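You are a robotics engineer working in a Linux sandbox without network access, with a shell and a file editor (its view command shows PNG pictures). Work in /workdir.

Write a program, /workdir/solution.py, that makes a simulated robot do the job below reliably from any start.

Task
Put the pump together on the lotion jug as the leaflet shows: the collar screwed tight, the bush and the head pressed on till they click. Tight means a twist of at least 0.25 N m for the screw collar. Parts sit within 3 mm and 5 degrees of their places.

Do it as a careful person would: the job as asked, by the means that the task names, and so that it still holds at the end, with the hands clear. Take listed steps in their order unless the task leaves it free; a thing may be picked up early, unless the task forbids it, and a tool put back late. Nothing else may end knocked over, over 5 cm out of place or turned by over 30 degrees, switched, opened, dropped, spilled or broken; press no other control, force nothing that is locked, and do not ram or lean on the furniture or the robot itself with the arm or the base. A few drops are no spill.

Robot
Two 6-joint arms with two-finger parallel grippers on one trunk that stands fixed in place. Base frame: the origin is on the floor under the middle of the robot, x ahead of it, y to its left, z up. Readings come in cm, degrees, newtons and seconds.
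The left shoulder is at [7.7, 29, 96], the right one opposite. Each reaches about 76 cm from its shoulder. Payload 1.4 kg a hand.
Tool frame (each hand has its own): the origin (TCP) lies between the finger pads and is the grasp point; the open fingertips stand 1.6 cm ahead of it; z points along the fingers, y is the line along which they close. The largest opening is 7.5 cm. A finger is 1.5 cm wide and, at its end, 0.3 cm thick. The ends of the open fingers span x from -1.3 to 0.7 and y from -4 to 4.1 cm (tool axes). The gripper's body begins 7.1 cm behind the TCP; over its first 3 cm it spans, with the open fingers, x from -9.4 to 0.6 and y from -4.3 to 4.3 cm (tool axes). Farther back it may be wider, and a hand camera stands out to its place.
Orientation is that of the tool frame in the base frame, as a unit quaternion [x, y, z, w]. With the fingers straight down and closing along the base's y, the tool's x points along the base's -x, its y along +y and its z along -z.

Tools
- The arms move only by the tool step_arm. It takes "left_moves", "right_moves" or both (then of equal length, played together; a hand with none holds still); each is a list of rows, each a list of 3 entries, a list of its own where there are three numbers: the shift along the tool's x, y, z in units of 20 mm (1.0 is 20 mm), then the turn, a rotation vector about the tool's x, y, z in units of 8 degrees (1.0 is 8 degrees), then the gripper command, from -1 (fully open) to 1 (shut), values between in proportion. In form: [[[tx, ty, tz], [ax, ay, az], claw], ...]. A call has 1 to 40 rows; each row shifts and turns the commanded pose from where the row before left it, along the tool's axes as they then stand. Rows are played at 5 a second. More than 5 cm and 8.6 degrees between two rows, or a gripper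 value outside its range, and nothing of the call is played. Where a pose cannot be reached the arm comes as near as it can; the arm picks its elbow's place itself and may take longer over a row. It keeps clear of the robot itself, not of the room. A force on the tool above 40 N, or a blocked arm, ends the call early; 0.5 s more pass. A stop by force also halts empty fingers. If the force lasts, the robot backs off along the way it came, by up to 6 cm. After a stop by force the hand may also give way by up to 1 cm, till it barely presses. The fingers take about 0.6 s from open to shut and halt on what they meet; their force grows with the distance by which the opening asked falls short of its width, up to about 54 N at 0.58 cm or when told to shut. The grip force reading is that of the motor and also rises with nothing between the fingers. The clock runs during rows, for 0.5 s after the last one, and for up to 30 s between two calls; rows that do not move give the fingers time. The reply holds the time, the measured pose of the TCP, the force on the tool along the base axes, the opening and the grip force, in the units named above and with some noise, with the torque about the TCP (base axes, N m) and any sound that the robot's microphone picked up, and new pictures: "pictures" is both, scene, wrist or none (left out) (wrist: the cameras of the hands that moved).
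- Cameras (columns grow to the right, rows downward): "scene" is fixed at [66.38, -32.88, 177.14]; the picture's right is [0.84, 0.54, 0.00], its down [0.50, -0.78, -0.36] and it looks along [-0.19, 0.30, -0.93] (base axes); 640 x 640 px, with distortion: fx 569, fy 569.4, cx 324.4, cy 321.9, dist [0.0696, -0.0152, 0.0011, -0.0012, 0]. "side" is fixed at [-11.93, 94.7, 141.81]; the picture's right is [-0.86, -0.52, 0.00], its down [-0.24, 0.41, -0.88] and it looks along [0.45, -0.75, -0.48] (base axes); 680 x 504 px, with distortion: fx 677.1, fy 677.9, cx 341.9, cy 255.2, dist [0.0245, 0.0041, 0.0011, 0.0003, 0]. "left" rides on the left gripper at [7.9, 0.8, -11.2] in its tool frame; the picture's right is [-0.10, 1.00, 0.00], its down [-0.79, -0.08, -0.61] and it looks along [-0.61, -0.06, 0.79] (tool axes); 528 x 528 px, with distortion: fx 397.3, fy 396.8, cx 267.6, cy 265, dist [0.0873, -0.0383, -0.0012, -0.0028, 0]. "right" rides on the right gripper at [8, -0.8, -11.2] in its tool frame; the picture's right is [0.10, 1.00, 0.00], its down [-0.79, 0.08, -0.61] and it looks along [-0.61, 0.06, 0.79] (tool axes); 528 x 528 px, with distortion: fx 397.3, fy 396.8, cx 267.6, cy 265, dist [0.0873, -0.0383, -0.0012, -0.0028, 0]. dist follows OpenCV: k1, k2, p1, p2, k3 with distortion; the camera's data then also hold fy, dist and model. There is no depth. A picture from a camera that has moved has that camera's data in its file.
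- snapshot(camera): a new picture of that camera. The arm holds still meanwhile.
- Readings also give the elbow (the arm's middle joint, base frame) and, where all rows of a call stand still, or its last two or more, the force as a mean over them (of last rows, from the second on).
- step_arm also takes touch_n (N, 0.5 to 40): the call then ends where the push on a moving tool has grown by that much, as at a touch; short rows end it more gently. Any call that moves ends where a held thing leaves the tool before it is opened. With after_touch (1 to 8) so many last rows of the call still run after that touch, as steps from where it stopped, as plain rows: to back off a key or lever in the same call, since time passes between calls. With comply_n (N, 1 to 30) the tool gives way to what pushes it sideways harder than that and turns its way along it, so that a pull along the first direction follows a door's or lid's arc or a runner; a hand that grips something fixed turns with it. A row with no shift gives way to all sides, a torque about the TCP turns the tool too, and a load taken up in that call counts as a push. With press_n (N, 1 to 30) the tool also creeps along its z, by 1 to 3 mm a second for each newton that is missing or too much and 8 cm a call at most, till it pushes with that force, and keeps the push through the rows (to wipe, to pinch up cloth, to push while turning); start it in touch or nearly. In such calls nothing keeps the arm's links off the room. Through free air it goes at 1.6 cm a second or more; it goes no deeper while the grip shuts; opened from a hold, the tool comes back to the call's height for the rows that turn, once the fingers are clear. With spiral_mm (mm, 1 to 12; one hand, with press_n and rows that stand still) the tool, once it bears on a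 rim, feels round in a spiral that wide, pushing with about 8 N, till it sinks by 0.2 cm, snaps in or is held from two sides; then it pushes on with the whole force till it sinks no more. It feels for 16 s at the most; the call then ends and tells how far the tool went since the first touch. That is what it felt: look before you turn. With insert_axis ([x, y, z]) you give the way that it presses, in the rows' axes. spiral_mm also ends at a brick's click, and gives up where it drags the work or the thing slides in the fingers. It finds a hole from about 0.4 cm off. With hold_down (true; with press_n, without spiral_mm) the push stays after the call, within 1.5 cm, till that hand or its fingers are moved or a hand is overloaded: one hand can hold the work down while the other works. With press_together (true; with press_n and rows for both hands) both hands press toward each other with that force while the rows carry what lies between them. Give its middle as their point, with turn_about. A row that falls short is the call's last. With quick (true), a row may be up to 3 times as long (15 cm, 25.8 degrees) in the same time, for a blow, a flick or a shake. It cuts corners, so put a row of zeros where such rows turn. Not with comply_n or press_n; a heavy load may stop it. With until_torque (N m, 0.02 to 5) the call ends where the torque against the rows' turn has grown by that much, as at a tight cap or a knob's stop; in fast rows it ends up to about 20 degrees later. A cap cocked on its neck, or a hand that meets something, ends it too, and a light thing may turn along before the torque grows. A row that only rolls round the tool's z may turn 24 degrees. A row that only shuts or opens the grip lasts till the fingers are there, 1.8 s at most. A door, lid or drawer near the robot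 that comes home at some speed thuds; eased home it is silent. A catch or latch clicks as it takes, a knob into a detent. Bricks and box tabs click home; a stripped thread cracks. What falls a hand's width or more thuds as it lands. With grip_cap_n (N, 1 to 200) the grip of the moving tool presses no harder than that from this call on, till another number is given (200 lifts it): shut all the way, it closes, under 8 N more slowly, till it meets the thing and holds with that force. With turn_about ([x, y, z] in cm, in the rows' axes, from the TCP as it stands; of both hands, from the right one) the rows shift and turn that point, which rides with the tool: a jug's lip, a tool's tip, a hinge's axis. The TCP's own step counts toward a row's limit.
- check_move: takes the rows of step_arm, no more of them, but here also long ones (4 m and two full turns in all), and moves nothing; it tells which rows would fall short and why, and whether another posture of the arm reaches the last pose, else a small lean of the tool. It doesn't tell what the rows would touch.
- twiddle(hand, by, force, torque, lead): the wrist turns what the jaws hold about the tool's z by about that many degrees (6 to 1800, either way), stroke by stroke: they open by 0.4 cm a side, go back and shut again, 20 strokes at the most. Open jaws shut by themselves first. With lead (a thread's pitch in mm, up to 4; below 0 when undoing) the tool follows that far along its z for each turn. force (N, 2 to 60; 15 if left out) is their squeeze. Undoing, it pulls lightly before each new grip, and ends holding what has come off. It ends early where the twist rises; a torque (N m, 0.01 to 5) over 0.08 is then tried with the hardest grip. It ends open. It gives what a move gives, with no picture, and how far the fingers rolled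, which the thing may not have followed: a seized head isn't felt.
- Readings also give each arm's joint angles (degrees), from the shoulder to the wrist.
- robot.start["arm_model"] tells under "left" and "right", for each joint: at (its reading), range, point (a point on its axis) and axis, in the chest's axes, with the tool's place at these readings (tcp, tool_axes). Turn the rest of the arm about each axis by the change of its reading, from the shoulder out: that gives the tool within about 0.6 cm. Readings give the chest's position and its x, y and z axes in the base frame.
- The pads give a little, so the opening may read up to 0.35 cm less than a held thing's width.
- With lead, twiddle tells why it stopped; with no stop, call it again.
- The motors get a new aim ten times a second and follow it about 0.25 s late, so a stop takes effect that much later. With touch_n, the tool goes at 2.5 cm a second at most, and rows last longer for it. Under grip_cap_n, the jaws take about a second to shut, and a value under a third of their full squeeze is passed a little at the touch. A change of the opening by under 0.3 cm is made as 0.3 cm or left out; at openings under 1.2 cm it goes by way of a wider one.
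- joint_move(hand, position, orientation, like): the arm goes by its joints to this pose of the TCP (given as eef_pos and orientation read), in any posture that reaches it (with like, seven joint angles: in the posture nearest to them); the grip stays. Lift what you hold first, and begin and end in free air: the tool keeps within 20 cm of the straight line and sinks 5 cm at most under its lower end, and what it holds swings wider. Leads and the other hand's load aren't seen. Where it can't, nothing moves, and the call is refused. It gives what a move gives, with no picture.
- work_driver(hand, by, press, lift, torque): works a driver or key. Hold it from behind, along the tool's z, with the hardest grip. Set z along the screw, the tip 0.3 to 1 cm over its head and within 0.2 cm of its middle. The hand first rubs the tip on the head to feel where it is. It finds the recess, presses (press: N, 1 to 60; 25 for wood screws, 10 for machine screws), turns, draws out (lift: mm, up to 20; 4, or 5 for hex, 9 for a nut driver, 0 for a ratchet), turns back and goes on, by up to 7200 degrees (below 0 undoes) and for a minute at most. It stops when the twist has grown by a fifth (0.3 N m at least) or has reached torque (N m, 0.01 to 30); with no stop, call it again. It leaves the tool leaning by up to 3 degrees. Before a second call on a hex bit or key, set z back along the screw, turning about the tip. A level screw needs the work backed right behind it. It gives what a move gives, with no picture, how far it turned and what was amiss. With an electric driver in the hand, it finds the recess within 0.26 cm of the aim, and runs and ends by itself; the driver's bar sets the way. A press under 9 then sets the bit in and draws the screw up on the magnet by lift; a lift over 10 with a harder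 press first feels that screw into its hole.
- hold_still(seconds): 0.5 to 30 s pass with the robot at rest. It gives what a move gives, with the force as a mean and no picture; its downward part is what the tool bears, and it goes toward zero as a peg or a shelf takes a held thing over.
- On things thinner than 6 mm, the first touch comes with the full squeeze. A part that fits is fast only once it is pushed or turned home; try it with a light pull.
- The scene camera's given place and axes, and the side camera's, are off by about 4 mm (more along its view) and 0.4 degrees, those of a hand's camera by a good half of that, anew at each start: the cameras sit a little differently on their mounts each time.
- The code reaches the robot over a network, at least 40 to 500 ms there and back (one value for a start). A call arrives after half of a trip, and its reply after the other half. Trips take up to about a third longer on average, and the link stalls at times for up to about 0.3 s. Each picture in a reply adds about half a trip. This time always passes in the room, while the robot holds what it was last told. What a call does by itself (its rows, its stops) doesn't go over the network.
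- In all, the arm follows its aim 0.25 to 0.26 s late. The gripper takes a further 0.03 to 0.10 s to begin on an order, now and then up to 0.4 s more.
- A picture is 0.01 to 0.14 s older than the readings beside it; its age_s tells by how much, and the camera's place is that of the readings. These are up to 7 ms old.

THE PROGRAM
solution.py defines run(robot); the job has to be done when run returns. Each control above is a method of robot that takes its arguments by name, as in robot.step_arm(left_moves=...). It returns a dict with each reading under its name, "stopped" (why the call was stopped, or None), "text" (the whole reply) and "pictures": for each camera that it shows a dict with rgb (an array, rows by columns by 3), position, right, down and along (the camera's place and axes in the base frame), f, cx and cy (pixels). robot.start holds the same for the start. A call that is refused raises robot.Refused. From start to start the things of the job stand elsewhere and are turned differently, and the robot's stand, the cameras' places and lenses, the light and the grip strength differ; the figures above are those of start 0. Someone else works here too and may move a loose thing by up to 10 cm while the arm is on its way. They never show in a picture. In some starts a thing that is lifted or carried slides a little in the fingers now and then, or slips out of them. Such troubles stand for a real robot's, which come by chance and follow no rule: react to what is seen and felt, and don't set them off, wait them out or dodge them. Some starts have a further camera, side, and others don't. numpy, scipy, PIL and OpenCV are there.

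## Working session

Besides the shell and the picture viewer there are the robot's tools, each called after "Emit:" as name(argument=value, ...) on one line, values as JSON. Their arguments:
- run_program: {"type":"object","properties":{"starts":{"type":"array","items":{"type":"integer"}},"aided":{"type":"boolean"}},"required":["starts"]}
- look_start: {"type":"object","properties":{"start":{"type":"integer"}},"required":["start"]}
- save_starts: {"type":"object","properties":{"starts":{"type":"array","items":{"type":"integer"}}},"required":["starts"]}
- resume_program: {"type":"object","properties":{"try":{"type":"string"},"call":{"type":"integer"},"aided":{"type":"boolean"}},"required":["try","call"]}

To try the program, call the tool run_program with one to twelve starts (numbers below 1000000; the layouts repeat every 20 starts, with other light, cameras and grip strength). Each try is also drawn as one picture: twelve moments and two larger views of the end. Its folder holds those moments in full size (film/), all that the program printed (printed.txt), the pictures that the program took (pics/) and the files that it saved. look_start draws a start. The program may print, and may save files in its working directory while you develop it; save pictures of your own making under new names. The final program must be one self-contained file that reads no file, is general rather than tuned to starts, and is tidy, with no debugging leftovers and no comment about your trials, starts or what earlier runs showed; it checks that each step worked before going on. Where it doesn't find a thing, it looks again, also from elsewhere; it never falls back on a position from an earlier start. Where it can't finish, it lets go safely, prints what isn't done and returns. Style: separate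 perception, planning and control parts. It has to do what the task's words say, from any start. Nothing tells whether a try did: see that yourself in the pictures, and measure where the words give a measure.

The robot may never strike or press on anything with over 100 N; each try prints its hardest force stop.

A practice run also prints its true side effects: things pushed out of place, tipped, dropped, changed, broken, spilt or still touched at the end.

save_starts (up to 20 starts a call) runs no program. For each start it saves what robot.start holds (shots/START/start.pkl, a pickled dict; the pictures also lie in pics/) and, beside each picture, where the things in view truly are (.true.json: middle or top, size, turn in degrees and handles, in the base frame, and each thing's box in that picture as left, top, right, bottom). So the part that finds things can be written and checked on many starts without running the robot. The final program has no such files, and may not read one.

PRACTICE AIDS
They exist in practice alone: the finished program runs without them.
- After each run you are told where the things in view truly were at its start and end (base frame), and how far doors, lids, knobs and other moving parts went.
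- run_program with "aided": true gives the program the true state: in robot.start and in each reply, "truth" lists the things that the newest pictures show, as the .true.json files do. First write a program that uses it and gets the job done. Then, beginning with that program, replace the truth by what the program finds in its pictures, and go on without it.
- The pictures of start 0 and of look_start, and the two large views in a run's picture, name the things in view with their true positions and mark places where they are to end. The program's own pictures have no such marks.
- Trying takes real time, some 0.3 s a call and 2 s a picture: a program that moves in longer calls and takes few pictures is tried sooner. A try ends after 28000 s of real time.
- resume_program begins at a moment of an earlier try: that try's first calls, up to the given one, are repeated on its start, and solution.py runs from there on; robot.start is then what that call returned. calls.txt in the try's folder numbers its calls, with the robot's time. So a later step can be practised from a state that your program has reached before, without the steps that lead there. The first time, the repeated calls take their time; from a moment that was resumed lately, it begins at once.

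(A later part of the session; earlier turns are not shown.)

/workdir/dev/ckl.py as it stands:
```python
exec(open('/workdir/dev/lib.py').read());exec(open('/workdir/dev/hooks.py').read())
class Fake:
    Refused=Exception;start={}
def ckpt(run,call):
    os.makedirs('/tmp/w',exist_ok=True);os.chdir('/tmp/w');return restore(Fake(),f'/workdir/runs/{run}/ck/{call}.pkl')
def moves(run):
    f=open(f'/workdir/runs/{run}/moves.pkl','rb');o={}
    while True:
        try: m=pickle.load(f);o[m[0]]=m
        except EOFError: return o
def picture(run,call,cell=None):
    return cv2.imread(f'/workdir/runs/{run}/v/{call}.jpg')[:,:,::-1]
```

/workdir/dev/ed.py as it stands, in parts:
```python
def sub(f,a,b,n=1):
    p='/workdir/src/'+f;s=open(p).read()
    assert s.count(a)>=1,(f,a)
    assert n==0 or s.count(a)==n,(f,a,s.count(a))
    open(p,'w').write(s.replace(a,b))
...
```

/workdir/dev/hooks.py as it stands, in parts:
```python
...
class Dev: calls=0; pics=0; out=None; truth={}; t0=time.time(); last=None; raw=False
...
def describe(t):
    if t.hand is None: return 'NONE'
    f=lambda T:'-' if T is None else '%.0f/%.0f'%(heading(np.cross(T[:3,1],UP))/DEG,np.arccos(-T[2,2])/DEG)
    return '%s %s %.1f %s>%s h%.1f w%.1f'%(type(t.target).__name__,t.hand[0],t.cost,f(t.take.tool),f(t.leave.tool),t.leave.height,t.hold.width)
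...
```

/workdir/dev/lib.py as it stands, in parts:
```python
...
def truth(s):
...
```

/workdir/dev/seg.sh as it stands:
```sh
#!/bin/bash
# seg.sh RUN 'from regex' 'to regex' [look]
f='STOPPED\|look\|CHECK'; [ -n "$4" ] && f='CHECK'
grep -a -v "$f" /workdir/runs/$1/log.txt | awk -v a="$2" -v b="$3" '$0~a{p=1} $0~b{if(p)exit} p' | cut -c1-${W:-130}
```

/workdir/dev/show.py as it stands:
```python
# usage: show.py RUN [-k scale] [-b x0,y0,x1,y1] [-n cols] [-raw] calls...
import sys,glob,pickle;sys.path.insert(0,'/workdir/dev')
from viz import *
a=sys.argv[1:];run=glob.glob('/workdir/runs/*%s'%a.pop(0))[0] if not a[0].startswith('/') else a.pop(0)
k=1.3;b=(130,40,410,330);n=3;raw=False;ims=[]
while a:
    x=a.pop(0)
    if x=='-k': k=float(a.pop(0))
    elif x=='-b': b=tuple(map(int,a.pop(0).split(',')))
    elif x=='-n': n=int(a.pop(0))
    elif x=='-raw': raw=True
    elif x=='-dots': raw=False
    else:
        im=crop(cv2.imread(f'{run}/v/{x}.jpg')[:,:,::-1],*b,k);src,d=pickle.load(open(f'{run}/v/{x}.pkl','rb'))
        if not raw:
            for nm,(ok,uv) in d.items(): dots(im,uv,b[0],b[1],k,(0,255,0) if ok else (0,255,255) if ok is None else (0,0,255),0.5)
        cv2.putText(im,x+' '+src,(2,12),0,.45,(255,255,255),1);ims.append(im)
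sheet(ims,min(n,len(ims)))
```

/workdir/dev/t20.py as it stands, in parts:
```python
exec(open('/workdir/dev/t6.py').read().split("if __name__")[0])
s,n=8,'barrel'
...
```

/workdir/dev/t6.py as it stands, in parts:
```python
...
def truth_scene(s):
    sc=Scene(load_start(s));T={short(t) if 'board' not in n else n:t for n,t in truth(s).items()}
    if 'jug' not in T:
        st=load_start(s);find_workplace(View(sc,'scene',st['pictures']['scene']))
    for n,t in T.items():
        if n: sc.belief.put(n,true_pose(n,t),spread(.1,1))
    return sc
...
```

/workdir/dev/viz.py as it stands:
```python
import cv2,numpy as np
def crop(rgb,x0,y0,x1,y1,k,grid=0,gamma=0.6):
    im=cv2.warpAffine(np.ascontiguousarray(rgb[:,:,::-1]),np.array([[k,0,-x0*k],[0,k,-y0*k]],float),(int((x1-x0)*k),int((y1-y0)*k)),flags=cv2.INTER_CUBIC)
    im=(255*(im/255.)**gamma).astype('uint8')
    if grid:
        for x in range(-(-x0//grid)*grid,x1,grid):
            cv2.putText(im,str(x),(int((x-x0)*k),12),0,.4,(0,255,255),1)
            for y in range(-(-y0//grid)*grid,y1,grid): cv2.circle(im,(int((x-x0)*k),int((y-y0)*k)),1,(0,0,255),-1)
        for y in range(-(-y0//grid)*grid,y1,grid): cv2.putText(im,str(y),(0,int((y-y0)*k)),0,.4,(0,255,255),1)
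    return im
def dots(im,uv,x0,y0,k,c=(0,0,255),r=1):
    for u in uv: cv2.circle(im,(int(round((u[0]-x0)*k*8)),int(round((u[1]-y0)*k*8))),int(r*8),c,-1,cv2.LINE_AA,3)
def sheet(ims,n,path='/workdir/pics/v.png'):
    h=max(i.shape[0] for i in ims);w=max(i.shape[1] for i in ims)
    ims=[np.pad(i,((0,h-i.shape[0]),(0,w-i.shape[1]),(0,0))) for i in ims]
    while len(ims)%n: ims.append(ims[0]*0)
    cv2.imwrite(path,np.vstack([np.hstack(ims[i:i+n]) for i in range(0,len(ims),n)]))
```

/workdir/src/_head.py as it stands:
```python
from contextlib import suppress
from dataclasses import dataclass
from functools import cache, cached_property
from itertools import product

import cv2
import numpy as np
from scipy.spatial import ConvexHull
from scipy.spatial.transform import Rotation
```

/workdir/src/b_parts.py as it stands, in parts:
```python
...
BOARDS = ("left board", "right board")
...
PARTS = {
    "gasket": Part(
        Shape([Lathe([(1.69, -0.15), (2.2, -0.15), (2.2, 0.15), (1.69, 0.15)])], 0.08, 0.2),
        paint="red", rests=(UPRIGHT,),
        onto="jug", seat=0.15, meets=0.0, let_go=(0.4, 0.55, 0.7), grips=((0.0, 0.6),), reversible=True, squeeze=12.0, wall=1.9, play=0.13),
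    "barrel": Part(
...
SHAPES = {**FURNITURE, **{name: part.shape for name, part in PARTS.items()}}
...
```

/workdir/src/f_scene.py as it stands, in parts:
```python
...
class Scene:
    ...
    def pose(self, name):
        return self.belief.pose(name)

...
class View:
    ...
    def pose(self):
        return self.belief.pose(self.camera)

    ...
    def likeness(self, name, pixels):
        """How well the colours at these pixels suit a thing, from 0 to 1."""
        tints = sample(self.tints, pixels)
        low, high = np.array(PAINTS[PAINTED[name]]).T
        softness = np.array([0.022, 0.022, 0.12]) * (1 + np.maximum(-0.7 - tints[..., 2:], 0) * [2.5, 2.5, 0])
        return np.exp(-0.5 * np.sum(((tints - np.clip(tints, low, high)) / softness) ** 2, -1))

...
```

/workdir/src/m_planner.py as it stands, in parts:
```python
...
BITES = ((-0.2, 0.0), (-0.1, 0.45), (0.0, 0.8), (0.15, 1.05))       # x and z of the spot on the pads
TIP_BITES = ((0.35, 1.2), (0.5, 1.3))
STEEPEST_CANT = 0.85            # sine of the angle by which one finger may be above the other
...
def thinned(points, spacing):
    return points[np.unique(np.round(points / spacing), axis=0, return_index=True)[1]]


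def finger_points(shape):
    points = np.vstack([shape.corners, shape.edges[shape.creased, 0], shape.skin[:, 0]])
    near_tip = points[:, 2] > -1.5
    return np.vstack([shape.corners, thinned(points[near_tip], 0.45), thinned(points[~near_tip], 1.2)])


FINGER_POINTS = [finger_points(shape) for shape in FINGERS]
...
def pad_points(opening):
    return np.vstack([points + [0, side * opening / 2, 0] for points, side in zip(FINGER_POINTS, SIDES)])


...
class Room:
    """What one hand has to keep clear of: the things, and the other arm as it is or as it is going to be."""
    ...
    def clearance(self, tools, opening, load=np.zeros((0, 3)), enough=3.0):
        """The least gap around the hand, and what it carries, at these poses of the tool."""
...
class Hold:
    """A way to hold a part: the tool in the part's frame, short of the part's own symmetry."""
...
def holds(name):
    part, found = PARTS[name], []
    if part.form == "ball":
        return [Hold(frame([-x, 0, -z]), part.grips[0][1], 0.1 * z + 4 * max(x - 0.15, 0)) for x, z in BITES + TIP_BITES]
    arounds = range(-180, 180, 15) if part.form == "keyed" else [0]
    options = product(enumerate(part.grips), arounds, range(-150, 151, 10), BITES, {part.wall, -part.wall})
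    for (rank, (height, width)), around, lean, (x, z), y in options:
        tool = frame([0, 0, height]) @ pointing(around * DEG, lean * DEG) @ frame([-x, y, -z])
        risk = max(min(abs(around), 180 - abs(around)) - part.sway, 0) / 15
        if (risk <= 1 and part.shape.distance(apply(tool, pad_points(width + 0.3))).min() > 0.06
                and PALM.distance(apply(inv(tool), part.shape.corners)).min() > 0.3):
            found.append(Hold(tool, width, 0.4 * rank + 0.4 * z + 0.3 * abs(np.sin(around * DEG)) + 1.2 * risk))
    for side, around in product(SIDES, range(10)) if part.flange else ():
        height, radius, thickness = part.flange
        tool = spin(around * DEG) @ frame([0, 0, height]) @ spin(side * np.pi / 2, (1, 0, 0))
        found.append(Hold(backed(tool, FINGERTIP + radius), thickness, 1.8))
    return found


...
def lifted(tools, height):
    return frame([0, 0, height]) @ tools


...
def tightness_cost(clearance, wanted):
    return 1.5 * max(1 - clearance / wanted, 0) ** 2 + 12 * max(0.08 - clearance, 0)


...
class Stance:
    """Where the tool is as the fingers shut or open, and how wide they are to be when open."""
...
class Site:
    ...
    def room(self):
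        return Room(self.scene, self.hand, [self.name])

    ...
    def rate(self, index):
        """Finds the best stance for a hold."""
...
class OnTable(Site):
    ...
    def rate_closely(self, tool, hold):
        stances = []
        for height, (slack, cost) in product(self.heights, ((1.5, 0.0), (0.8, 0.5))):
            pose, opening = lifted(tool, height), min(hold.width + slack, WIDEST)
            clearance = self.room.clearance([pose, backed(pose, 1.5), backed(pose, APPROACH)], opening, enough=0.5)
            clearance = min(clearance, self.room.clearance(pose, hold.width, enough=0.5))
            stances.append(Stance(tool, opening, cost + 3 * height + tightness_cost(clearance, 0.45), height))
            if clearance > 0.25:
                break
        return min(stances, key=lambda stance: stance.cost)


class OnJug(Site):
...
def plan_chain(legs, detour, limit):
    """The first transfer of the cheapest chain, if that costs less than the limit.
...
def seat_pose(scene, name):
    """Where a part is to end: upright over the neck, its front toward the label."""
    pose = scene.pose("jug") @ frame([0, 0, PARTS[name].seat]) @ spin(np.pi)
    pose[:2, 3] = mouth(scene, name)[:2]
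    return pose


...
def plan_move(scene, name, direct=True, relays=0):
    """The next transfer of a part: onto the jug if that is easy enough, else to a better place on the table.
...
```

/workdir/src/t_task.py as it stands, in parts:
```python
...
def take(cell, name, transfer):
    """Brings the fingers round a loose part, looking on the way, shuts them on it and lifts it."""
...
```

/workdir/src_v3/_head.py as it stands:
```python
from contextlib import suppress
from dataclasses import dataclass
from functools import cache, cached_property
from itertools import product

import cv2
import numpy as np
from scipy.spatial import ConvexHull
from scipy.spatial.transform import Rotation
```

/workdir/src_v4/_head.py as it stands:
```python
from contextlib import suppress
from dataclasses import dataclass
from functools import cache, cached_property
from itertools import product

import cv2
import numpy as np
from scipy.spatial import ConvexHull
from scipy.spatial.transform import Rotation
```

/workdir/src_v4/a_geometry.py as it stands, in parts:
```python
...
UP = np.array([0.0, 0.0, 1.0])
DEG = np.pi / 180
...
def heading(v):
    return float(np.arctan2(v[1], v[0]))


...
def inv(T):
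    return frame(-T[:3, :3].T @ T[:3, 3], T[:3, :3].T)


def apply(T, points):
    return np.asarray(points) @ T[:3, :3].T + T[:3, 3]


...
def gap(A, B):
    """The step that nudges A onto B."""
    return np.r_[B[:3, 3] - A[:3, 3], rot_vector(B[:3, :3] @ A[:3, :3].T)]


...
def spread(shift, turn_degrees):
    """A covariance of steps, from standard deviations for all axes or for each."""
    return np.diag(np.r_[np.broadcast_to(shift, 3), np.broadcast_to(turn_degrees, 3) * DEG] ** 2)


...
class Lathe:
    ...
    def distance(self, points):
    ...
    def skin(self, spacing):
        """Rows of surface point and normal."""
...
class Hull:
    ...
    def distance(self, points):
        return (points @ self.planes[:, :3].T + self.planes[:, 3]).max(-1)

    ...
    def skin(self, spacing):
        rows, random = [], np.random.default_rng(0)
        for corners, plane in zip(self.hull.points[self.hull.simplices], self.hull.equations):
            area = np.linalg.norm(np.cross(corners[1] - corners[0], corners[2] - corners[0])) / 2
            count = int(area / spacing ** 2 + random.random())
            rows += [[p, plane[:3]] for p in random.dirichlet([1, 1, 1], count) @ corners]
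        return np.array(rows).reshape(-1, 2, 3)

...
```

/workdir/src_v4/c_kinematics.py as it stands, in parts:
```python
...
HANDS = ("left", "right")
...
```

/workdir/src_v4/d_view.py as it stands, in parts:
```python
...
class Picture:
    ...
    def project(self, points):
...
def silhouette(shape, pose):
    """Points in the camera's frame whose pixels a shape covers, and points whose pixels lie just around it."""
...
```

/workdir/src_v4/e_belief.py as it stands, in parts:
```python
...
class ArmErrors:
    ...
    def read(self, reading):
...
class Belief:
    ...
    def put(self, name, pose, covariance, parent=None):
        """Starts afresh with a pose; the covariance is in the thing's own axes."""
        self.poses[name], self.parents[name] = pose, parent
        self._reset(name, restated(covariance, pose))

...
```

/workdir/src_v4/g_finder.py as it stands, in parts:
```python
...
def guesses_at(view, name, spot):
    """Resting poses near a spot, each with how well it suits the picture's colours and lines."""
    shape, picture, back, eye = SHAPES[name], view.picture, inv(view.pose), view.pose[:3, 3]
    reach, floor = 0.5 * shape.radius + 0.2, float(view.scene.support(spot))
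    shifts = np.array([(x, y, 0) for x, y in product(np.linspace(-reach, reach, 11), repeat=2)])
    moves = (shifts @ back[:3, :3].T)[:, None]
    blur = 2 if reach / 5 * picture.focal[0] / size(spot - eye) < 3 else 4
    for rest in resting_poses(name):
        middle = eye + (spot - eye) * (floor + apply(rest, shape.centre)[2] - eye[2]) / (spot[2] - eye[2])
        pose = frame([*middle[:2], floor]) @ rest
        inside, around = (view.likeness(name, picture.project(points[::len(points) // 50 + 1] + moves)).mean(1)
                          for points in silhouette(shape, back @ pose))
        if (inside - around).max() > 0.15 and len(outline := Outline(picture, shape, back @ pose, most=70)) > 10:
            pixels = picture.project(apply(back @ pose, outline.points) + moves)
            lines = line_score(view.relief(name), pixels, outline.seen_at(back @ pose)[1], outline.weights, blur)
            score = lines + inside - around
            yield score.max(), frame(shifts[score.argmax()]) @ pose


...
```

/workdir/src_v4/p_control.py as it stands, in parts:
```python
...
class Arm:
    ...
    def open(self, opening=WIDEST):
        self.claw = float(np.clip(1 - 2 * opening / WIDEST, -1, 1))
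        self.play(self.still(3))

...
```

View /workdir/pics/v.png

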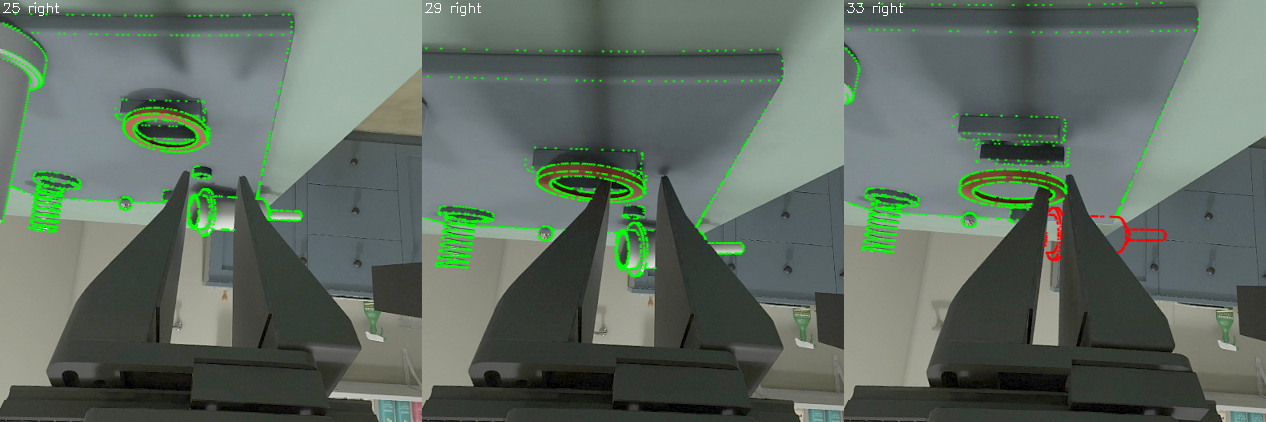

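```bash
cd /workdir; cat dev/t6.py; cat dev/lib.py
```

```text
exec(open('/workdir/dev/lib.py').read());exec(open('/workdir/dev/hooks.py').read())
def truth_scene(s):
    sc=Scene(load_start(s));T={short(t) if 'board' not in n else n:t for n,t in truth(s).items()}
    if 'jug' not in T:
        st=load_start(s);find_workplace(View(sc,'scene',st['pictures']['scene']))
    for n,t in T.items():
        if n: sc.belief.put(n,true_pose(n,t),spread(.1,1))
    return sc
if __name__=='__main__':
  for s in map(int,sys.argv[1].split(',')):
    sc=truth_scene(s)
    if not all(map(sc.knows,('jug',*BOARDS))): print(s,'no furniture');continue
    o=[]
    for n in PARTS:
        t0=time.time();t=plan_move(sc,n)
        if t.hand and isinstance(t.target,OnTable):
            sc.belief.put(n,t.target.pose,spread(.1,1));t2=plan_move(sc,n);o.append('%s RELAY %s to %s tilt %.0f then %s (%.0fs)'%(n,describe(t),t.target.pose[:2,3].round(),tilt(t.target.pose)/DEG,describe(t2),time.time()-t0))
        elif t.cost>3.5: o.append('%s %s (%.0fs)'%(n,describe(t),time.time()-t0))
        sc.belief.put(n,inv(sc.pose('jug'))@lifted(seat_pose(sc,n),PARTS[n].waits),spread(.1,1),'jug')
        j=sc.pose(n)[:3,3]
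        f=lambda r:'NONE' if r[0] is None else '%s%.0f'%(r[0][0],np.arccos(-r[1][2,2])/DEG)
        if n=='bush': o.append('press '+f(plan_reach(sc,n,j+[0,0,.9],(.6,0,1.46),2.3)))
        if n=='collar': o.append('screw '+f(plan_reach(sc,n,j+[0,0,-.6],(0,0,.6),7,80*DEG)))
        sc.belief.put(n,inv(sc.pose('jug'))@seat_pose(sc,n),spread(.1,1),'jug')
    print(s,' | '.join(o),flush=True)
import glob,pickle,json,sys,time,os
sys.path.insert(0,'/workdir/dev')
from viz import *
for _f in ['/workdir/src/_head.py']+sorted(glob.glob('/workdir/src/[a-z]_*.py')):
    exec(compile(open(_f).read(),_f,'exec'))
np.set_printoptions(precision=2,suppress=True,linewidth=200)

def load_start(s): return pickle.load(open(f'/workdir/shots/{s}/start.pkl','rb'))
def truth(s):
    T={}
    for c in ['scene','left','right','side']:
        f=f'/workdir/shots/{s}/pics/000_{c}.true.json'
        if not os.path.exists(f): continue
        for t in json.load(open(f))['things']:
            n=t['name']
            if n=='parts board': n='left board' if t['size'][2]>3 else 'right board'
            T[n]=t
    return T
```

```bash
cd /workdir; cat > dev/t10.py <<'E'
# clearance of the first take of a part over the layouts
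__name__='x';exec(open('/workdir/dev/t6.py').read())
for s in range(100,120):
    sc=truth_scene(s)
    if not all(map(sc.knows,('jug',*BOARDS))): continue
    o=[]
    for n in PARTS:
        if n in sys.argv[1].replace('_',' ').split(','):
            t=plan_move(sc,n);r=Room(sc,t.hand,[n]);T=t.take.tool
            c=min(r.clearance(T,w) for w in np.linspace(t.hold.width,t.take.opening,4))
            o.append('%s %s c%.2f spot %s'%(n[:4],describe(t),c,(inv(T)@sc.pose(n))[[0,2],3]))
        sc.belief.put(n,inv(sc.pose('jug'))@seat_pose(sc,n),spread(.1,1),'jug')
    print(s,' | '.join(o),flush=True)
E
OMP_NUM_THREADS=1 python dev/t10.py gasket
```

```text
100 gask OnJug r 1.6 90/30>30/30 h0.7 w0.6 c0.27 spot [0.15 1.05]
101 gask OnJug r 2.3 90/40>30/40 h0.7 w0.6 c0.15 spot [0.15 1.05]
102 gask OnJug l 1.7 -90/20>-40/20 h0.6 w0.6 c0.23 spot [0.15 1.05]
103 gask OnJug l 1.8 -90/30>-41/30 h0.7 w0.6 c0.28 spot [0.15 1.05]
104 gask OnJug l 1.6 -100/20>-22/20 h0.6 w0.6 c0.32 spot [0.15 1.05]
105 gask OnJug l 1.4 80/20>-30/20 h0.6 w0.6 c0.30 spot [0.15 1.05]
106 gask OnJug l 1.6 -100/20>-48/20 h0.6 w0.6 c0.32 spot [0.15 1.05]
107 gask OnJug l 1.5 -90/20>-30/20 h0.6 w0.6 c0.29 spot [0.15 1.05]
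108 gask OnJug l 2.3 -90/40>-30/40 h0.7 w0.6 c0.25 spot [0.15 1.05]
109 gask OnJug l 1.8 -90/30>-40/30 h0.7 w0.6 c0.28 spot [0.15 1.05]
110 gask OnJug l 1.5 -100/20>-40/20 h0.6 w0.6 c0.32 spot [0.15 1.05]
111 gask OnJug l 2.4 -90/40>-32/40 h0.7 w0.6 c0.22 spot [0.15 1.05]
112 gask OnJug r 1.4 80/20>31/20 h0.6 w0.6 c0.27 spot [0.15 1.05]
113 gask OnJug l 1.3 70/20>-30/20 h0.6 w0.6 c0.32 spot [0.15 1.05]
114 gask OnJug l 1.4 -90/20>-50/20 h0.6 w0.6 c0.32 spot [0.15 1.05]
115 gask OnJug l 2.0 -90/30>-32/30 h0.7 w0.6 c0.28 spot [0.15 1.05]
116 gask OnJug l 1.4 -90/20>-30/20 h0.6 w0.6 c0.28 spot [0.15 1.05]
117 gask OnJug l 1.6 80/20>-40/20 h0.6 w0.6 c0.32 spot [0.15 1.05]
```

```bash
cd /workdir; python - <<'E'
exec(open('/workdir/dev/ed.py').read())
sub('m_planner.py','''TIP_BITES = ((0.35, 1.2), (0.5, 1.3))''','''BALL_BITES, WALL_BITES = BITES + ((0.35, 1.2), (0.5, 1.3)), BITES + ((0.27, 1.16),)''')
sub('m_planner.py','''for x, z in BITES + TIP_BITES]''','''for x, z in BALL_BITES]''')
sub('m_planner.py','''    options = product(enumerate(part.grips), arounds, range(-150, 151, 10), BITES, {part.wall, -part.wall})
''','''    bites = WALL_BITES if part.wall else BITES
    options = product(enumerate(part.grips), arounds, range(-150, 151, 10), bites, {part.wall, -part.wall})
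''')
sub('m_planner.py','''            found.append(Hold(tool, width, 0.4 * rank + 0.4 * z + 0.3 * abs(np.sin(around * DEG)) + 1.2 * risk))''','''            cost = 0.4 * rank + 0.4 * z + 3.5 * max(x - 0.15, 0) + 0.3 * abs(np.sin(around * DEG)) + 1.2 * risk
            found.append(Hold(tool, width, cost))''')
sub('g_finder.py','''        inside, around = (view.likeness(name, picture.project(points[::len(points) // 50 + 1] + moves)).mean(1)
                          for points in silhouette(shape, back @ pose))
''','''        regions = [points[::len(points) // 50 + 1] for points in silhouette(shape, back @ pose)]
        if not all(map(len, regions)):
            continue
        inside, around = (view.likeness(name, picture.project(points + moves)).mean(1) for points in regions)
''')
E
OMP_NUM_THREADS=1 python dev/t10.py gasket
```

```text
100 gask OnJug r 1.6 90/30>30/30 h0.7 w0.6 c0.27 spot [0.15 1.05]
101 gask OnJug r 2.3 90/40>30/40 h0.7 w0.6 c0.15 spot [0.15 1.05]
102 gask OnJug l 1.6 -90/20>-40/20 h0.4 w0.6 c0.37 spot [0.27 1.16]
103 gask OnJug l 1.8 -90/30>-41/30 h0.7 w0.6 c0.28 spot [0.15 1.05]
104 gask OnJug l 1.6 -100/20>-22/20 h0.6 w0.6 c0.32 spot [0.15 1.05]
105 gask OnJug l 1.4 80/20>-30/20 h0.6 w0.6 c0.30 spot [0.15 1.05]
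106 gask OnJug l 1.6 -100/20>-48/20 h0.6 w0.6 c0.32 spot [0.15 1.05]
107 gask OnJug l 1.5 -90/20>-30/20 h0.6 w0.6 c0.29 spot [0.15 1.05]
108 gask OnJug l 2.3 -90/40>-30/40 h0.7 w0.6 c0.25 spot [0.15 1.05]
109 gask OnJug l 1.8 -90/30>-40/30 h0.7 w0.6 c0.28 spot [0.15 1.05]
110 gask OnJug l 1.5 -100/20>-40/20 h0.6 w0.6 c0.32 spot [0.15 1.05]
111 gask OnJug l 2.3 -90/40>-32/40 h0.6 w0.6 c0.31 spot [0.27 1.16]
112 gask OnJug r 1.4 80/20>31/20 h0.6 w0.6 c0.27 spot [0.15 1.05]
113 gask OnJug l 1.3 70/20>-30/20 h0.6 w0.6 c0.32 spot [0.15 1.05]
114 gask OnJug l 1.4 -90/20>-50/20 h0.6 w0.6 c0.32 spot [0.15 1.05]
115 gask OnJug r 1.9 80/40>28/40 h0.6 w0.6 c0.31 spot [0.27 1.16]
116 gask OnJug l 1.4 -90/20>-30/20 h0.6 w0.6 c0.28 spot [0.15 1.05]
117 gask OnJug l 1.6 80/20>-40/20 h0.6 w0.6 c0.32 spot [0.15 1.05]
```

```bash
cd /workdir; for r in runs/03[01]_*; do echo -n "$r "; awk '/clip OnJug/{p=1;m=""} /head On/{p=0} p&&/ miss /&&!/rests/{m=$0} p&&/rests clip/{split(m,a,"turn ");split(a[2],b," "); printf "lined %s rests %s ", b[1], $NF} /TRUTH clip/&&p{match($0,/tilt [0-9]+ yaw [-0-9]+/); printf "%s", substr($0,RSTART,RLENGTH)} /clip OnJug/{l=$0} END{print "  ", l}' $r/log.txt; done
```

```text
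runs/030_start222 lined 0.42 rests 0.98 tilt 0 yaw -92   [458] clip OnJug r 0.9 ->27/20 h0.1 w2.6
runs/030_start223 lined 0.16 rests 1.32 tilt 0 yaw -92   [436] clip OnJug r 0.1 ->-1/30 h0.1 w2.6
runs/030_start227 lined 0.18 rests 0.24 tilt 0 yaw -93   [420] clip OnJug r 1.0 ->-2/19 h0.1 w2.6
runs/030_start228 lined 0.47 rests 0.78 tilt 0 yaw -91   [436] clip OnJug r 0.2 ->29/30 h0.1 w2.6
runs/030_start229 lined 0.17 rests 0.35 tilt 0 yaw -92   [447] clip OnJug r 0.0 ->29/30 h0.1 w2.6
runs/030_start230 lined 0.18 rests 0.43 tilt 0 yaw -93   [413] clip OnJug r 0.1 ->12/9 h0.1 w2.6
runs/030_start232 lined 0.41 rests 0.66 tilt 0 yaw -92   [390] clip OnJug r 0.0 ->31/20 h0.1 w2.6
runs/030_start233    
runs/030_start234 lined 0.33 rests 2.97 tilt 0 yaw -90   [607] clip OnJug r 1.2 ->27/10 h0.1 w2.6
runs/030_start235 lined 0.26 rests 0.28 tilt 0 yaw -93   [432] clip OnJug r 0.9 ->-36/20 h0.1 w2.6
runs/030_start237 lined 0.21 rests 1.94 tilt 0 yaw -94   [390] clip OnJug r 2.7 ->162/20 h0.1 w2.6
runs/030_start238 lined 0.05 rests 0.44 tilt 180 yaw 86   [643] clip OnJug r 3.8 ->-38/28 h0.1 w2.6
runs/031_start240 lined 0.29 rests 0.57 tilt 0 yaw -93   [444] clip OnJug r 1.1 ->-2/30 h0.1 w2.6
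runs/031_start241    
runs/031_start242 lined 0.42 rests 0.77 tilt 0 yaw -93   [459] clip OnJug r 0.0 ->27/20 h0.1 w2.6
runs/031_start244 lined 0.18 rests 0.39 tilt 0 yaw -93   [385] clip OnJug r 0.3 ->12/40 h0.1 w2.6
runs/031_start245 lined 0.26 rests 0.27 tilt 0 yaw -93   [450] clip OnJug l 0.1 ->-4/30 h0.1 w2.6
runs/031_start246    
runs/031_start251 lined 0.32 rests 1.54 tilt 0 yaw -93   [498] clip OnJug r 0.3 ->14/41 h0.1 w2.6
runs/031_start253 lined 0.64 rests 0.38 tilt 0 yaw -93   [362] clip OnJug l 0.2 ->-4/39 h0.1 w2.6
runs/031_start254 lined 0.46 rests 1.67 tilt 0 yaw -92   [427] clip OnJug r 1.8 ->31/9 h0.1 w2.6
runs/031_start256 lined 0.12 rests 0.75 tilt 0 yaw -93   [451] clip OnJug r 0.2 ->-2/19 h0.1 w2.6
runs/031_start258    
runs/031_start259    
```

```bash
cd /workdir; for r in 031_start244 031_start251 031_start245 030_start223; do echo == $r; W=170 dev/seg.sh $r 'TRUTH clip.*yaw -9' 'XXX' | tail -12; done; ls runs/031_start244/pics | tail -5; ls runs/031_start244/
```

```text
== 031_start244
[419] head OnTable r 2.4 ->-54/10 h0.0 w3.8
[428] head OnJug r 0.7 7/30>28/30 h0.0 w3.8
[436] grasp error [-0.1  -0.17 -0.04 -0.13  0.2  -0.02]
[437] opening 3.66 3.76
[439] head OnJug r 0.4 ->27/30 h0.0 w3.8
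[447] miss [0.06 0.03 0.  ] turn 0.79 height -0.06
[448] down 0 [-0.16  0.02  0.  ] 0.78 probe 0.45
[449] down at 0.85 for 0.45
[453] SOUND snap
[458]   on jug head True ['0.78/271', '0.79/289']
[458]    TRUTH head [45.7, 2.1, 92.6] tilt 0 yaw -93.00 @ 458 belief-true [0.44 0.19 0.05]
[462] END DONE real 1867 cpu 166 sim 1115.20
== 031_start251
[547] grasp error [-0.1  -0.05 -0.05 -0.02  0.28 -0.12]
[548] opening 3.66 3.76
[550] head OnJug r 0.3 ->13/42 h0.0 w3.8
[558] miss [0.11 0.04 0.  ] turn 0.52 height -0.12
[562] miss [ 0.11 -0.04  0.  ] turn 0.37 height -0.27
[566] miss [ 0.06 -0.03  0.  ] turn 0.34 height -0.02
[567] down 0 [ 0.02 -0.06  0.  ] 0.62 probe 0.45
[568] down at 0.70 for 0.45
[572] SOUND snap
[577]   on jug head True ['0.75/277', '0.66/289']
[577]    TRUTH head [50.7, -2.9, 92.6] tilt 0 yaw -93.00 @ 577 belief-true [ 0.08 -0.31  0.05]
[581] END DONE real 2152 cpu 246 sim 1384.40
== 031_start245
[481] grasp error [-0.04 -0.12 -0.06 -0.24  0.13  0.17]
[482] opening 3.64 3.76
[484] head OnJug r 0.4 ->10/30 h0.0 w3.7
[492] miss [-0.05  0.1   0.  ] turn 0.23 height -0.20
[496] miss [-0.1   0.11  0.  ] turn 0.11 height -0.06
[500] miss [-0.02  0.12  0.  ] turn 0.50 height -0.36
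[501] down 0 [-0.01 -0.1   0.  ] 0.90 probe 0.45
[502] down at 0.95 for 0.45
[507] SOUND snap
[512]   on jug head True ['0.76/274', '0.76/281']
[512]    TRUTH head [40.7, 7.1, 92.6] tilt 0 yaw -93.00 @ 512 belief-true [ 0.34 -0.36  0.09]
[516] END DONE real 2023 cpu 201 sim 1266.80
== 030_start223
[467] head OnJug r 0.6 44/30>-3/30 h0.0 w3.8
[476] grasp error [-0.08  0.11 -0.07  0.01  0.26 -0.01]
[477] opening 3.68 3.76
[479] head OnJug r 0.1 ->-2/30 h0.0 w3.8
[487] miss [-0.09 -0.05  0.  ] turn 0.45 height 0.19
[491] miss [0.08 0.06 0.  ] turn 0.59 height -0.22
[492] down 0 [-0.06 -0.12  0.  ] 0.86 probe 0.45
[493] down at 0.86 for 0.45
[497] SOUND snap
[502]   on jug head True ['0.74/271', '0.75/290']
[502]    TRUTH head [45.7, -2.9, 92.6] tilt 1 yaw -93.00 @ 502 belief-true [0.44 0.12 0.04]
[506] END DONE real 894 cpu 95 sim 1016.50
505_right.png
513_left.json
513_left.png
514_right.json
514_right.png
calls.txt
ck
film
film.png
log.txt
moves.pkl
pics
printed.txt
replies.txt
solution.py
v
```

```bash
cd /workdir; cat > /tmp/t.py <<'E'
exec(open('/workdir/dev/ckl.py').read())
import glob
for run in ('031_start244','031_start251','031_start245','030_start223'):
    cks=sorted(int(os.path.basename(p)[:-4]) for p in glob.glob(f'/workdir/runs/{run}/ck/*.pkl'))
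    for c in cks:
        s=ckpt(run,c).scene
        if s.belief.parents.get('clip')=='jug':
            t=Dev.truth.get('clip');tj=Dev.truth.get('jug')
            print(run,c,'belief clip-jug %.1f'%(gap(seat_pose(s,'clip'),s.pose('clip'))[5]/DEG),'true clip',t['yaw'],t['centre'],t['call'],'jug',tj and (tj['yaw'],tj['call']), 'piston',Dev.truth['piston']['yaw'],Dev.truth['piston']['call'])
E
OMP_NUM_THREADS=1 python /tmp/t.py; python dev/show.py 031_start244 -n 3 -k 1.4 446 447 449 457 458 -raw 458
```

```text
031_start244 408 belief clip-jug -0.4 true clip -93.0 [48.2, 1.8, 90.2] 408 jug (-93.0, 408) piston 125.0 408
031_start244 419 belief clip-jug -0.4 true clip -93.0 [48.2, 1.8, 90.2] 419 jug (-93.0, 419) piston 125.0 419
031_start244 428 belief clip-jug -0.4 true clip -93.0 [48.2, 1.8, 90.2] 428 jug (-93.0, 428) piston 125.0 428
031_start244 439 belief clip-jug -0.4 true clip -93.0 [48.2, 1.8, 90.2] 439 jug (-93.0, 439) piston 125.0 439
031_start244 458 belief clip-jug -3.2 true clip -97.0 [48.3, 1.9, 90.2] 458 jug (-93.0, 458) piston 125.0 458
031_start251 521 belief clip-jug -1.3 true clip -93.0 [53.3, -3.1, 90.2] 521 jug (-93.0, 521) piston 96.0 521
031_start251 532 belief clip-jug -1.3 true clip -93.0 [53.3, -3.1, 90.2] 532 jug (-93.0, 532) piston 96.0 532
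031_start251 540 belief clip-jug -1.3 true clip -93.0 [53.3, -3.1, 90.2] 540 jug (-93.0, 540) piston 96.0 540
031_start251 550 belief clip-jug -1.3 true clip -93.0 [53.3, -3.1, 90.2] 550 jug (-93.0, 550) piston 96.0 550
031_start251 577 belief clip-jug -1.8 true clip -95.0 [53.3, -3.1, 90.2] 577 jug (-93.0, 577) piston 96.0 577
031_start245 473 belief clip-jug -0.2 true clip -93.0 [43.2, 7.0, 90.2] 473 jug (-93.0, 473) piston -155.0 473
031_start245 484 belief clip-jug -0.2 true clip -93.0 [43.2, 7.0, 90.2] 484 jug (-93.0, 484) piston -155.0 484
031_start245 512 belief clip-jug 1.3 true clip -90.0 [43.3, 7.0, 90.2] 512 jug (-93.0, 512) piston -155.0 512
030_start223 467 belief clip-jug 0.1 true clip -92.0 [48.2, -3.0, 90.2] 467 jug (-93.0, 467) piston -22.0 467
030_start223 479 belief clip-jug 0.1 true clip -92.0 [48.2, -3.0, 90.2] 479 jug (-93.0, 479) piston -22.0 479
030_start223 502 belief clip-jug 1.2 true clip -90.0 [48.3, -3.0, 90.2] 502 jug (-93.0, 502) piston -22.0 502
```

View /workdir/pics/v.png

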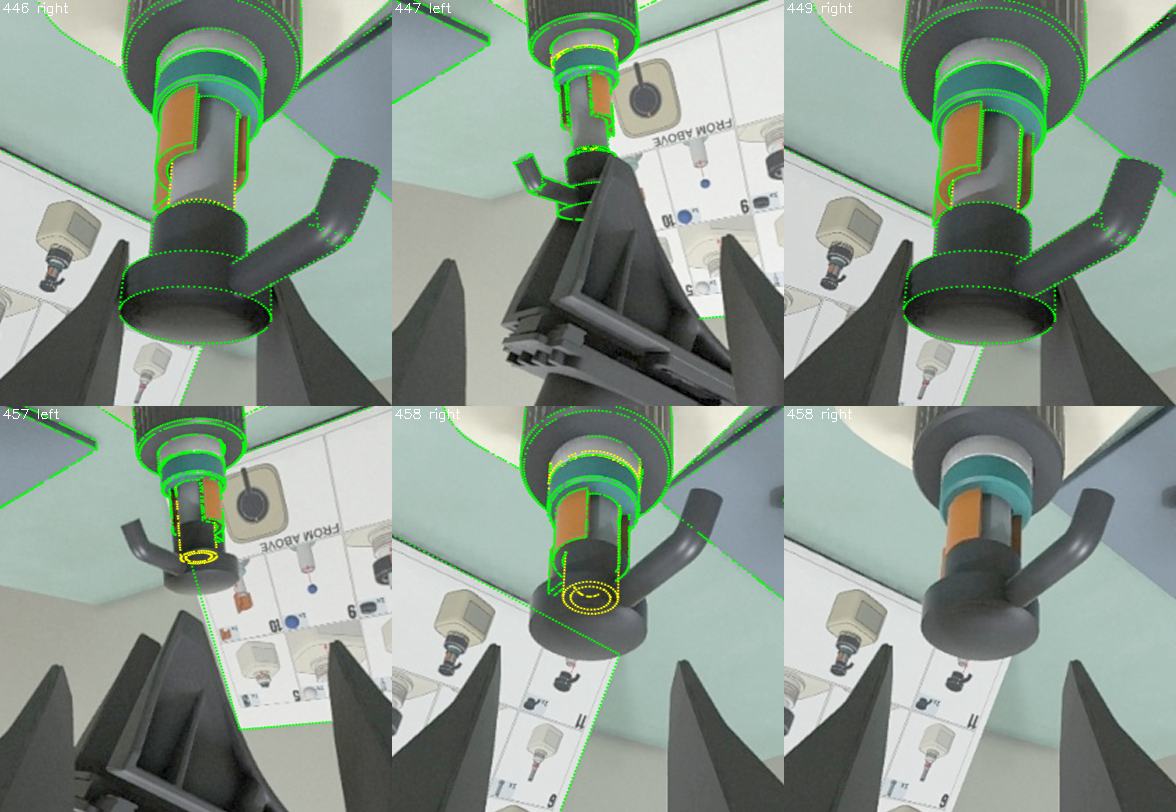

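```bash
cd /workdir; cat > /tmp/t.py <<'E'
__name__='x';exec(open('/workdir/dev/t6.py').read())
sc=truth_scene(101);n='gasket'
for hand in HANDS:
    a=OnTable(sc,hand,n,sc.pose(n),holds(n));b=OnJug(sc,hand,n,holds(n));o=[]
    for i,h in enumerate(holds(n)):
        if np.isfinite(a.costs[i]+b.costs[i]) and a.costs[i]+b.costs[i]<4:
            a.rate(i);b.rate(i)
            if a.costs[i]+b.costs[i]+h.cost<3.4:
                T=a.stances[i].tool;c=min(a.room.clearance(T,w) for w in np.linspace(h.width,a.stances[i].opening,4))
                print(hand,'%.2f'%(a.costs[i]+b.costs[i]+h.cost),'lean %.0f'%(np.arccos(-T[2,2])/DEG),'az %.0f'%(heading(np.cross(T[:3,1],UP))/DEG),inv(h.tool)[[0,2],3],'c %.2f'%c,'%.2f %.2f'%(a.costs[i],b.costs[i]))
for s in range(100,120):
    sc=truth_scene(s)
    if not all(map(sc.knows,('jug',*BOARDS))): continue
    for n in PARTS: sc.belief.put(n,inv(sc.pose('jug'))@seat_pose(sc,n),spread(.1,1),'jug')
    n='clip';sites={h:[OnTable(sc,h,n,sc.pose(n),holds(n))] for h in HANDS}
    t=plan_chain([{h:(x,x) for h,x in sites.items()}],0,np.inf)
    print(s,describe(t),'%.2f'%Room(sc,t.hand,[n]).clearance(t.take.tool,t.hold.width),t.take.opening,sc.pose('jug')[:2,3])
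E
OMP_NUM_THREADS=1 python /tmp/t.py
```

```text
left 2.64 lean 40 az -80 [0.15 1.05] c 0.15 1.33 0.89
left 2.44 lean 40 az -80 [0.27 1.16] c 0.25 0.94 0.62
left 3.04 lean 40 az -70 [0.27 1.16] c 0.08 1.53 0.63
left 2.64 lean 40 az -80 [0.15 1.05] c 0.15 1.33 0.89
left 2.44 lean 40 az -80 [0.27 1.16] c 0.25 0.94 0.62
left 3.04 lean 40 az -70 [0.27 1.16] c 0.08 1.53 0.63
right 2.41 lean 30 az 90 [0.27 1.16] c 0.13 1.23 0.30
right 2.32 lean 40 az 90 [0.15 1.05] c 0.15 1.18 0.72
right 2.40 lean 40 az 90 [0.27 1.16] c 0.15 1.07 0.44
right 2.66 lean 40 az 80 [0.27 1.16] c 0.12 1.33 0.44
right 2.41 lean 30 az 90 [0.27 1.16] c 0.13 1.23 0.30
right 2.32 lean 40 az 90 [0.15 1.05] c 0.15 1.18 0.72
right 2.40 lean 40 az 90 [0.27 1.16] c 0.15 1.07 0.44
right 2.66 lean 40 az 80 [0.27 1.16] c 0.12 1.33 0.44
100 OnTable r 5.3 15/20>15/20 h0.0 w2.6 0.02 4.0600000000000005 [47.5 -3. ]
101 OnTable l 6.1 -15/90>-15/90 h0.0 w2.6 0.05 4.0600000000000005 [52.71 -8.07]
102 OnTable l 4.8 -15/20>-15/20 h0.0 w2.6 0.02 4.0600000000000005 [37.5  2. ]
103 OnTable r 5.2 14/20>14/20 h0.0 w2.6 0.02 4.0600000000000005 [47.27 -3.01]
104 OnTable l 5.6 -17/20>-17/20 h0.0 w2.6 0.02 4.0600000000000005 [47.64  2.17]
105 OnTable l 4.8 -15/20>-15/20 h0.0 w2.6 0.02 4.0600000000000005 [42.5  7. ]
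106 OnTable r 4.8 17/20>17/20 h0.0 w2.6 0.02 4.0600000000000005 [42.43 -3.04]
107 OnTable r 4.8 15/20>15/20 h0.0 w2.6 0.02 4.0600000000000005 [42.5 -3. ]
108 OnTable l 6.2 0/90>0/90 h0.0 w2.6 0.07 4.0600000000000005 [52.67 -3.03]
109 OnTable r 5.3 15/20>15/20 h0.0 w2.6 0.02 4.0600000000000005 [47.5 -3. ]
110 OnTable r 4.8 15/20>15/20 h0.0 w2.6 0.02 4.0600000000000005 [37.5 -8. ]
111 OnTable l 6.1 -2/90>-2/90 h0.0 w2.6 0.07 4.0600000000000005 [52.93 -2.5 ]
112 OnTable r 4.8 16/20>16/20 h0.0 w2.6 0.02 4.0600000000000005 [47.49 -7.93]
113 OnTable l 4.8 -15/20>-15/20 h0.0 w2.6 0.02 4.0600000000000005 [42.5  7. ]
114 OnTable r 4.8 15/20>15/20 h0.0 w2.6 0.02 4.0600000000000005 [42.5 -3. ]
115 OnTable r 4.8 13/20>13/20 h0.0 w2.6 0.02 4.0600000000000005 [47.47 -7.79]
116 OnTable r 4.8 15/20>15/20 h0.0 w2.6 0.02 4.0600000000000005 [42.5 -3. ]
117 OnTable l 4.8 -15/20>-15/20 h0.0 w2.6 0.02 4.0600000000000005 [42.5  2. ]
```

```bash
cd /workdir; cat > /tmp/t.py <<'E'
__name__='x';exec(open('/workdir/dev/t6.py').read())
sc=truth_scene(100)
for n in PARTS: sc.belief.put(n,inv(sc.pose('jug'))@seat_pose(sc,n),spread(.1,1),'jug')
n='clip';sites={h:[OnTable(sc,h,n,sc.pose(n),holds(n))] for h in HANDS}
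t=plan_chain([{h:(x,x) for h,x in sites.items()}],0,np.inf)
T=t.take.tool;print(inv(sc.pose('head'))@T)
P=apply(inv(sc.pose('head'))@T,pad_points(2.56));d=SHAPES['head'].distance(P);k=np.argsort(d)[:5];print(P[k],d[k])
m=(np.abs(P[:,2]-.8)<.7)&(np.hypot(P[:,0],P[:,1])<3);print(P[m])
print(len(FINGER_POINTS[0]))
E
OMP_NUM_THREADS=1 python /tmp/t.py; sed -n 135,334p src/a_geometry.py | grep -n "class Shape" -A60 | head -90
```

```text
[[ 0.91  0.26 -0.33  0.26]
 [ 0.24 -0.97 -0.09  0.07]
 [-0.34  0.   -0.94 -1.62]
 [ 0.    0.    0.    1.  ]]
[[-0.24 -1.45  0.28]
 [-0.93  1.14  0.28]
 [-0.26  1.27 -1.26]
 [ 0.41 -1.24 -1.26]
 [-0.44  1.24 -0.42]] [0.02 0.02 0.05 0.05 0.07]
[[-1.34 -1.71  0.18]
 [-1.34 -1.71  0.18]
 [-1.42 -1.75  0.41]
 [-1.34 -1.71  0.18]
 [-1.16 -1.93  0.43]
 [-1.04 -1.66  0.51]
 [-1.12 -1.84  0.11]
 [-0.67 -2.28  0.5 ]
 [-0.52 -1.51  0.13]
 [-0.65 -2.19  0.21]
 [-0.24 -1.45  0.28]
 [-1.7  -1.87  1.25]
 [-1.61 -1.83  0.97]
 [-1.15 -2.16  1.02]
 [-1.58 -1.81  0.88]
 [-0.68 -2.37  0.79]
 [ 0.29 -1.31  0.11]
 [ 0.06 -2.4   1.04]
 [-0.1  -2.28  0.6 ]
 [ 1.84 -0.96  0.72]
 [ 2.22 -0.88  0.92]
 [-2.01  0.82  0.18]
 [-2.01  0.82  0.18]
 [-1.97  1.09  0.43]
 [-2.1   0.81  0.41]
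 [-2.01  0.82  0.18]
 [-1.72  1.64  0.5 ]
 [-1.73  0.92  0.51]
 [-1.89  1.03  0.11]
 [-1.66  1.57  0.21]
 [-1.21  1.05  0.13]
 [-0.93  1.14  0.28]
 [-2.41  0.76  1.25]
 [-2.3   0.78  0.97]
 [-1.77  1.71  0.79]
 [-2.08  1.3   1.02]
 [-2.27  0.78  0.88]
 [-1.14  2.11  1.04]
 [-1.22  1.92  0.6 ]
 [-0.4   1.28  0.11]
 [ 1.11  1.75  0.72]
 [ 1.48  1.87  0.92]]
167
163:class Shape:
164-    """A union of solids, with its edges and its skin sampled."""
165-
166-    def __init__(self, solids, spacing=0.12, skin_spacing=0.3):
167-        self.solids, self.spacing, self.see_through = solids, spacing, isinstance(solids[0], Coil)
168-        self.edges = np.concatenate([self._outside(solid, solid.edges(spacing)) for solid in solids])
169-        self.creased = np.sum(self.edges[:, 2] * self.edges[:, 3], 1) < np.cos(28 * DEG)
170-        self.skin = np.concatenate([self._outside(solid, solid.skin(skin_spacing)) for solid in solids])
171-        self.corners = np.concatenate([solid.corners() for solid in solids])
172-        self.centre = (self.corners.min(0) + self.corners.max(0)) / 2
173-        self.radius = float(np.linalg.norm(self.corners - self.centre, axis=1).max())
174-
175-    def _outside(self, owner, rows):
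176-        for solid in self.solids:
177-            if solid is not owner:
178-                rows = rows[solid.distance(rows[:, 0]) > -0.03]
179-        return rows
180-
181-    def distance(self, points):
182-        return np.min([solid.distance(points) for solid in self.solids], axis=0)
183-
184-    def blocks(self, points, eye):
185-        hidden = np.zeros(len(points), bool)
186-        ways = points - eye
187-        for solid in self.solids:
188-            share = np.clip(ways @ (solid.centre - eye) / np.sum(ways ** 2, 1), 0, 1)
189-            near = ~hidden & (np.linalg.norm(eye + share[:, None] * ways - solid.centre, axis=1) < solid.radius)
190-            if near.any():
191-                hidden[near] = solid.blocks(points[near], eye)
192-        return hidden
193-
194-    def outline(self, eye):
195-        """The edges that face the eye as a rim or a crease, and which of them are rims."""
196-        to_eye = eye - self.edges[:, 0]
197-        first, second = (np.einsum("ij,ij->i", to_eye, self.edges[:, k]) > 0 for k in (2, 3))
198-        rim = first != second
199-        chosen = np.flatnonzero(rim | (first & self.creased))
200-        return chosen, rim[chosen]
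```

```bash
cd /workdir; python - <<'E'
exec(open('/workdir/dev/ed.py').read())
sub('m_planner.py','''    return np.vstack([shape.corners, thinned(points[near_tip], 0.45), thinned(points[~near_tip], 1.2)])''','''    inner_face = shape.skin[(np.abs(shape.skin[:, 0, 1]) < 0.25) & (shape.skin[:, 0, 2] <= -1.5), 0]
    return np.vstack([shape.corners, thinned(points[near_tip], 0.45), thinned(points[~near_tip], 1.2), thinned(inner_face, 0.7)])''')
sub('m_planner.py','''stances.append(Stance(tool, opening, cost + 3 * height + tightness_cost(clearance, 0.45), height))''','''cost += 3 * height + tightness_cost(clearance, 0.45) + 4 * np.clip(0.22 - clearance, 0, 0.12)
            stances.append(Stance(tool, opening, cost, height))''')
E
cat > /tmp/t.py <<'E'
__name__='x';exec(open('/workdir/dev/t6.py').read())
print(len(FINGER_POINTS[0]),{n:len(holds(n)) for n in PARTS})
for s in range(100,120):
    sc=truth_scene(s)
    if not all(map(sc.knows,('jug',*BOARDS))): continue
    for n in PARTS: sc.belief.put(n,inv(sc.pose('jug'))@seat_pose(sc,n),spread(.1,1),'jug')
    n='clip';ways=[Hold(lifted(h.tool,-0.3),h.width,h.cost) for h in holds(n)]
    ways=[h for h in ways if apply(h.tool,pad_points(h.width))[:,2][np.hypot(*apply(h.tool,pad_points(h.width))[:,:2].T)<1.5].max()<1.1]
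    sites={h:[OnTable(sc,h,n,sc.pose(n),ways)] for h in HANDS}
    t=plan_chain([{h:(x,x) for h,x in sites.items()}],0,np.inf)
    print(s,len(ways),describe(t),t.hand and '%.2f'%Room(sc,t.hand,[n]).clearance(t.take.tool,t.hold.width),t.hand and inv(t.hold.tool)[[0,2],3],sc.pose('jug')[:2,3])
E
OMP_NUM_THREADS=1 python /tmp/t.py; cp -r src /tmp/src_new; cat > /tmp/t2.py <<'E'
import glob
for _f in ['/workdir/src_v4/_head.py']+sorted(glob.glob('/workdir/src_v4/[a-z]_*.py')): exec(open(_f).read())
print(len(FINGER_POINTS[0]),{n:len(holds(n)) for n in PARTS})
E
python /tmp/t2.py
```

```text
210 {'gasket': 26, 'barrel': 287, 'steel ball': 6, 'spring': 124, 'piston': 214, 'bush': 124, 'collar': 124, 'blue ball': 6, 'clip': 1422, 'head': 1902}
100 542 OnTable r 12.8 150/60>150/60 h0.0 w2.6 -0.02 [0.24 1.  ] [47.5 -3. ]
101 542 OnTable r 13.2 135/60>135/60 h0.0 w2.6 -0.02 [0.24 1.  ] [52.71 -8.07]
102 542 NONE None None [37.5  2. ]
103 542 OnTable r 12.8 149/60>149/60 h0.0 w2.6 -0.02 [0.24 1.  ] [47.27 -3.01]
104 542 OnTable l 12.9 -152/60>-152/60 h0.0 w2.6 -0.02 [0.24 1.  ] [47.64  2.17]
105 542 OnTable l 13.4 -150/60>-150/60 h0.0 w2.6 -0.02 [0.24 1.  ] [42.5  7. ]
106 542 OnTable r 14.1 152/60>152/60 h0.0 w2.6 -0.02 [0.24 1.  ] [42.43 -3.04]
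107 542 OnTable r 14.0 150/60>150/60 h0.0 w2.6 -0.02 [0.24 1.  ] [42.5 -3. ]
108 542 OnTable r 14.2 150/60>150/60 h0.0 w2.6 -0.02 [0.24 1.  ] [52.67 -3.03]
109 542 OnTable r 12.8 150/60>150/60 h0.0 w2.6 -0.02 [0.24 1.  ] [47.5 -3. ]
110 542 OnTable r 15.0 135/60>135/60 h0.0 w2.6 -0.02 [0.24 1.  ] [37.5 -8. ]
111 542 OnTable r 13.0 148/60>148/60 h0.0 w2.6 -0.02 [0.24 1.  ] [52.93 -2.5 ]
112 542 OnTable r 13.0 136/60>136/60 h0.0 w2.6 -0.02 [0.24 1.  ] [47.49 -7.93]
113 542 OnTable l 13.4 -150/60>-150/60 h0.0 w2.6 -0.02 [0.24 1.  ] [42.5  7. ]
114 542 OnTable r 14.0 150/60>150/60 h0.0 w2.6 -0.02 [0.24 1.  ] [42.5 -3. ]
115 542 OnTable r 12.9 148/60>148/60 h0.0 w2.6 -0.02 [0.24 1.  ] [47.47 -7.79]
116 542 OnTable r 14.0 150/60>150/60 h0.0 w2.6 -0.02 [0.24 1.  ] [42.5 -3. ]
117 542 OnTable l 14.1 -150/60>-150/60 h0.0 w2.6 -0.02 [0.24 1.  ] [42.5  2. ]
167 {'gasket': 12, 'barrel': 304, 'steel ball': 6, 'spring': 124, 'piston': 219, 'bush': 124, 'collar': 124, 'blue ball': 6, 'clip': 1422, 'head': 1924}
```

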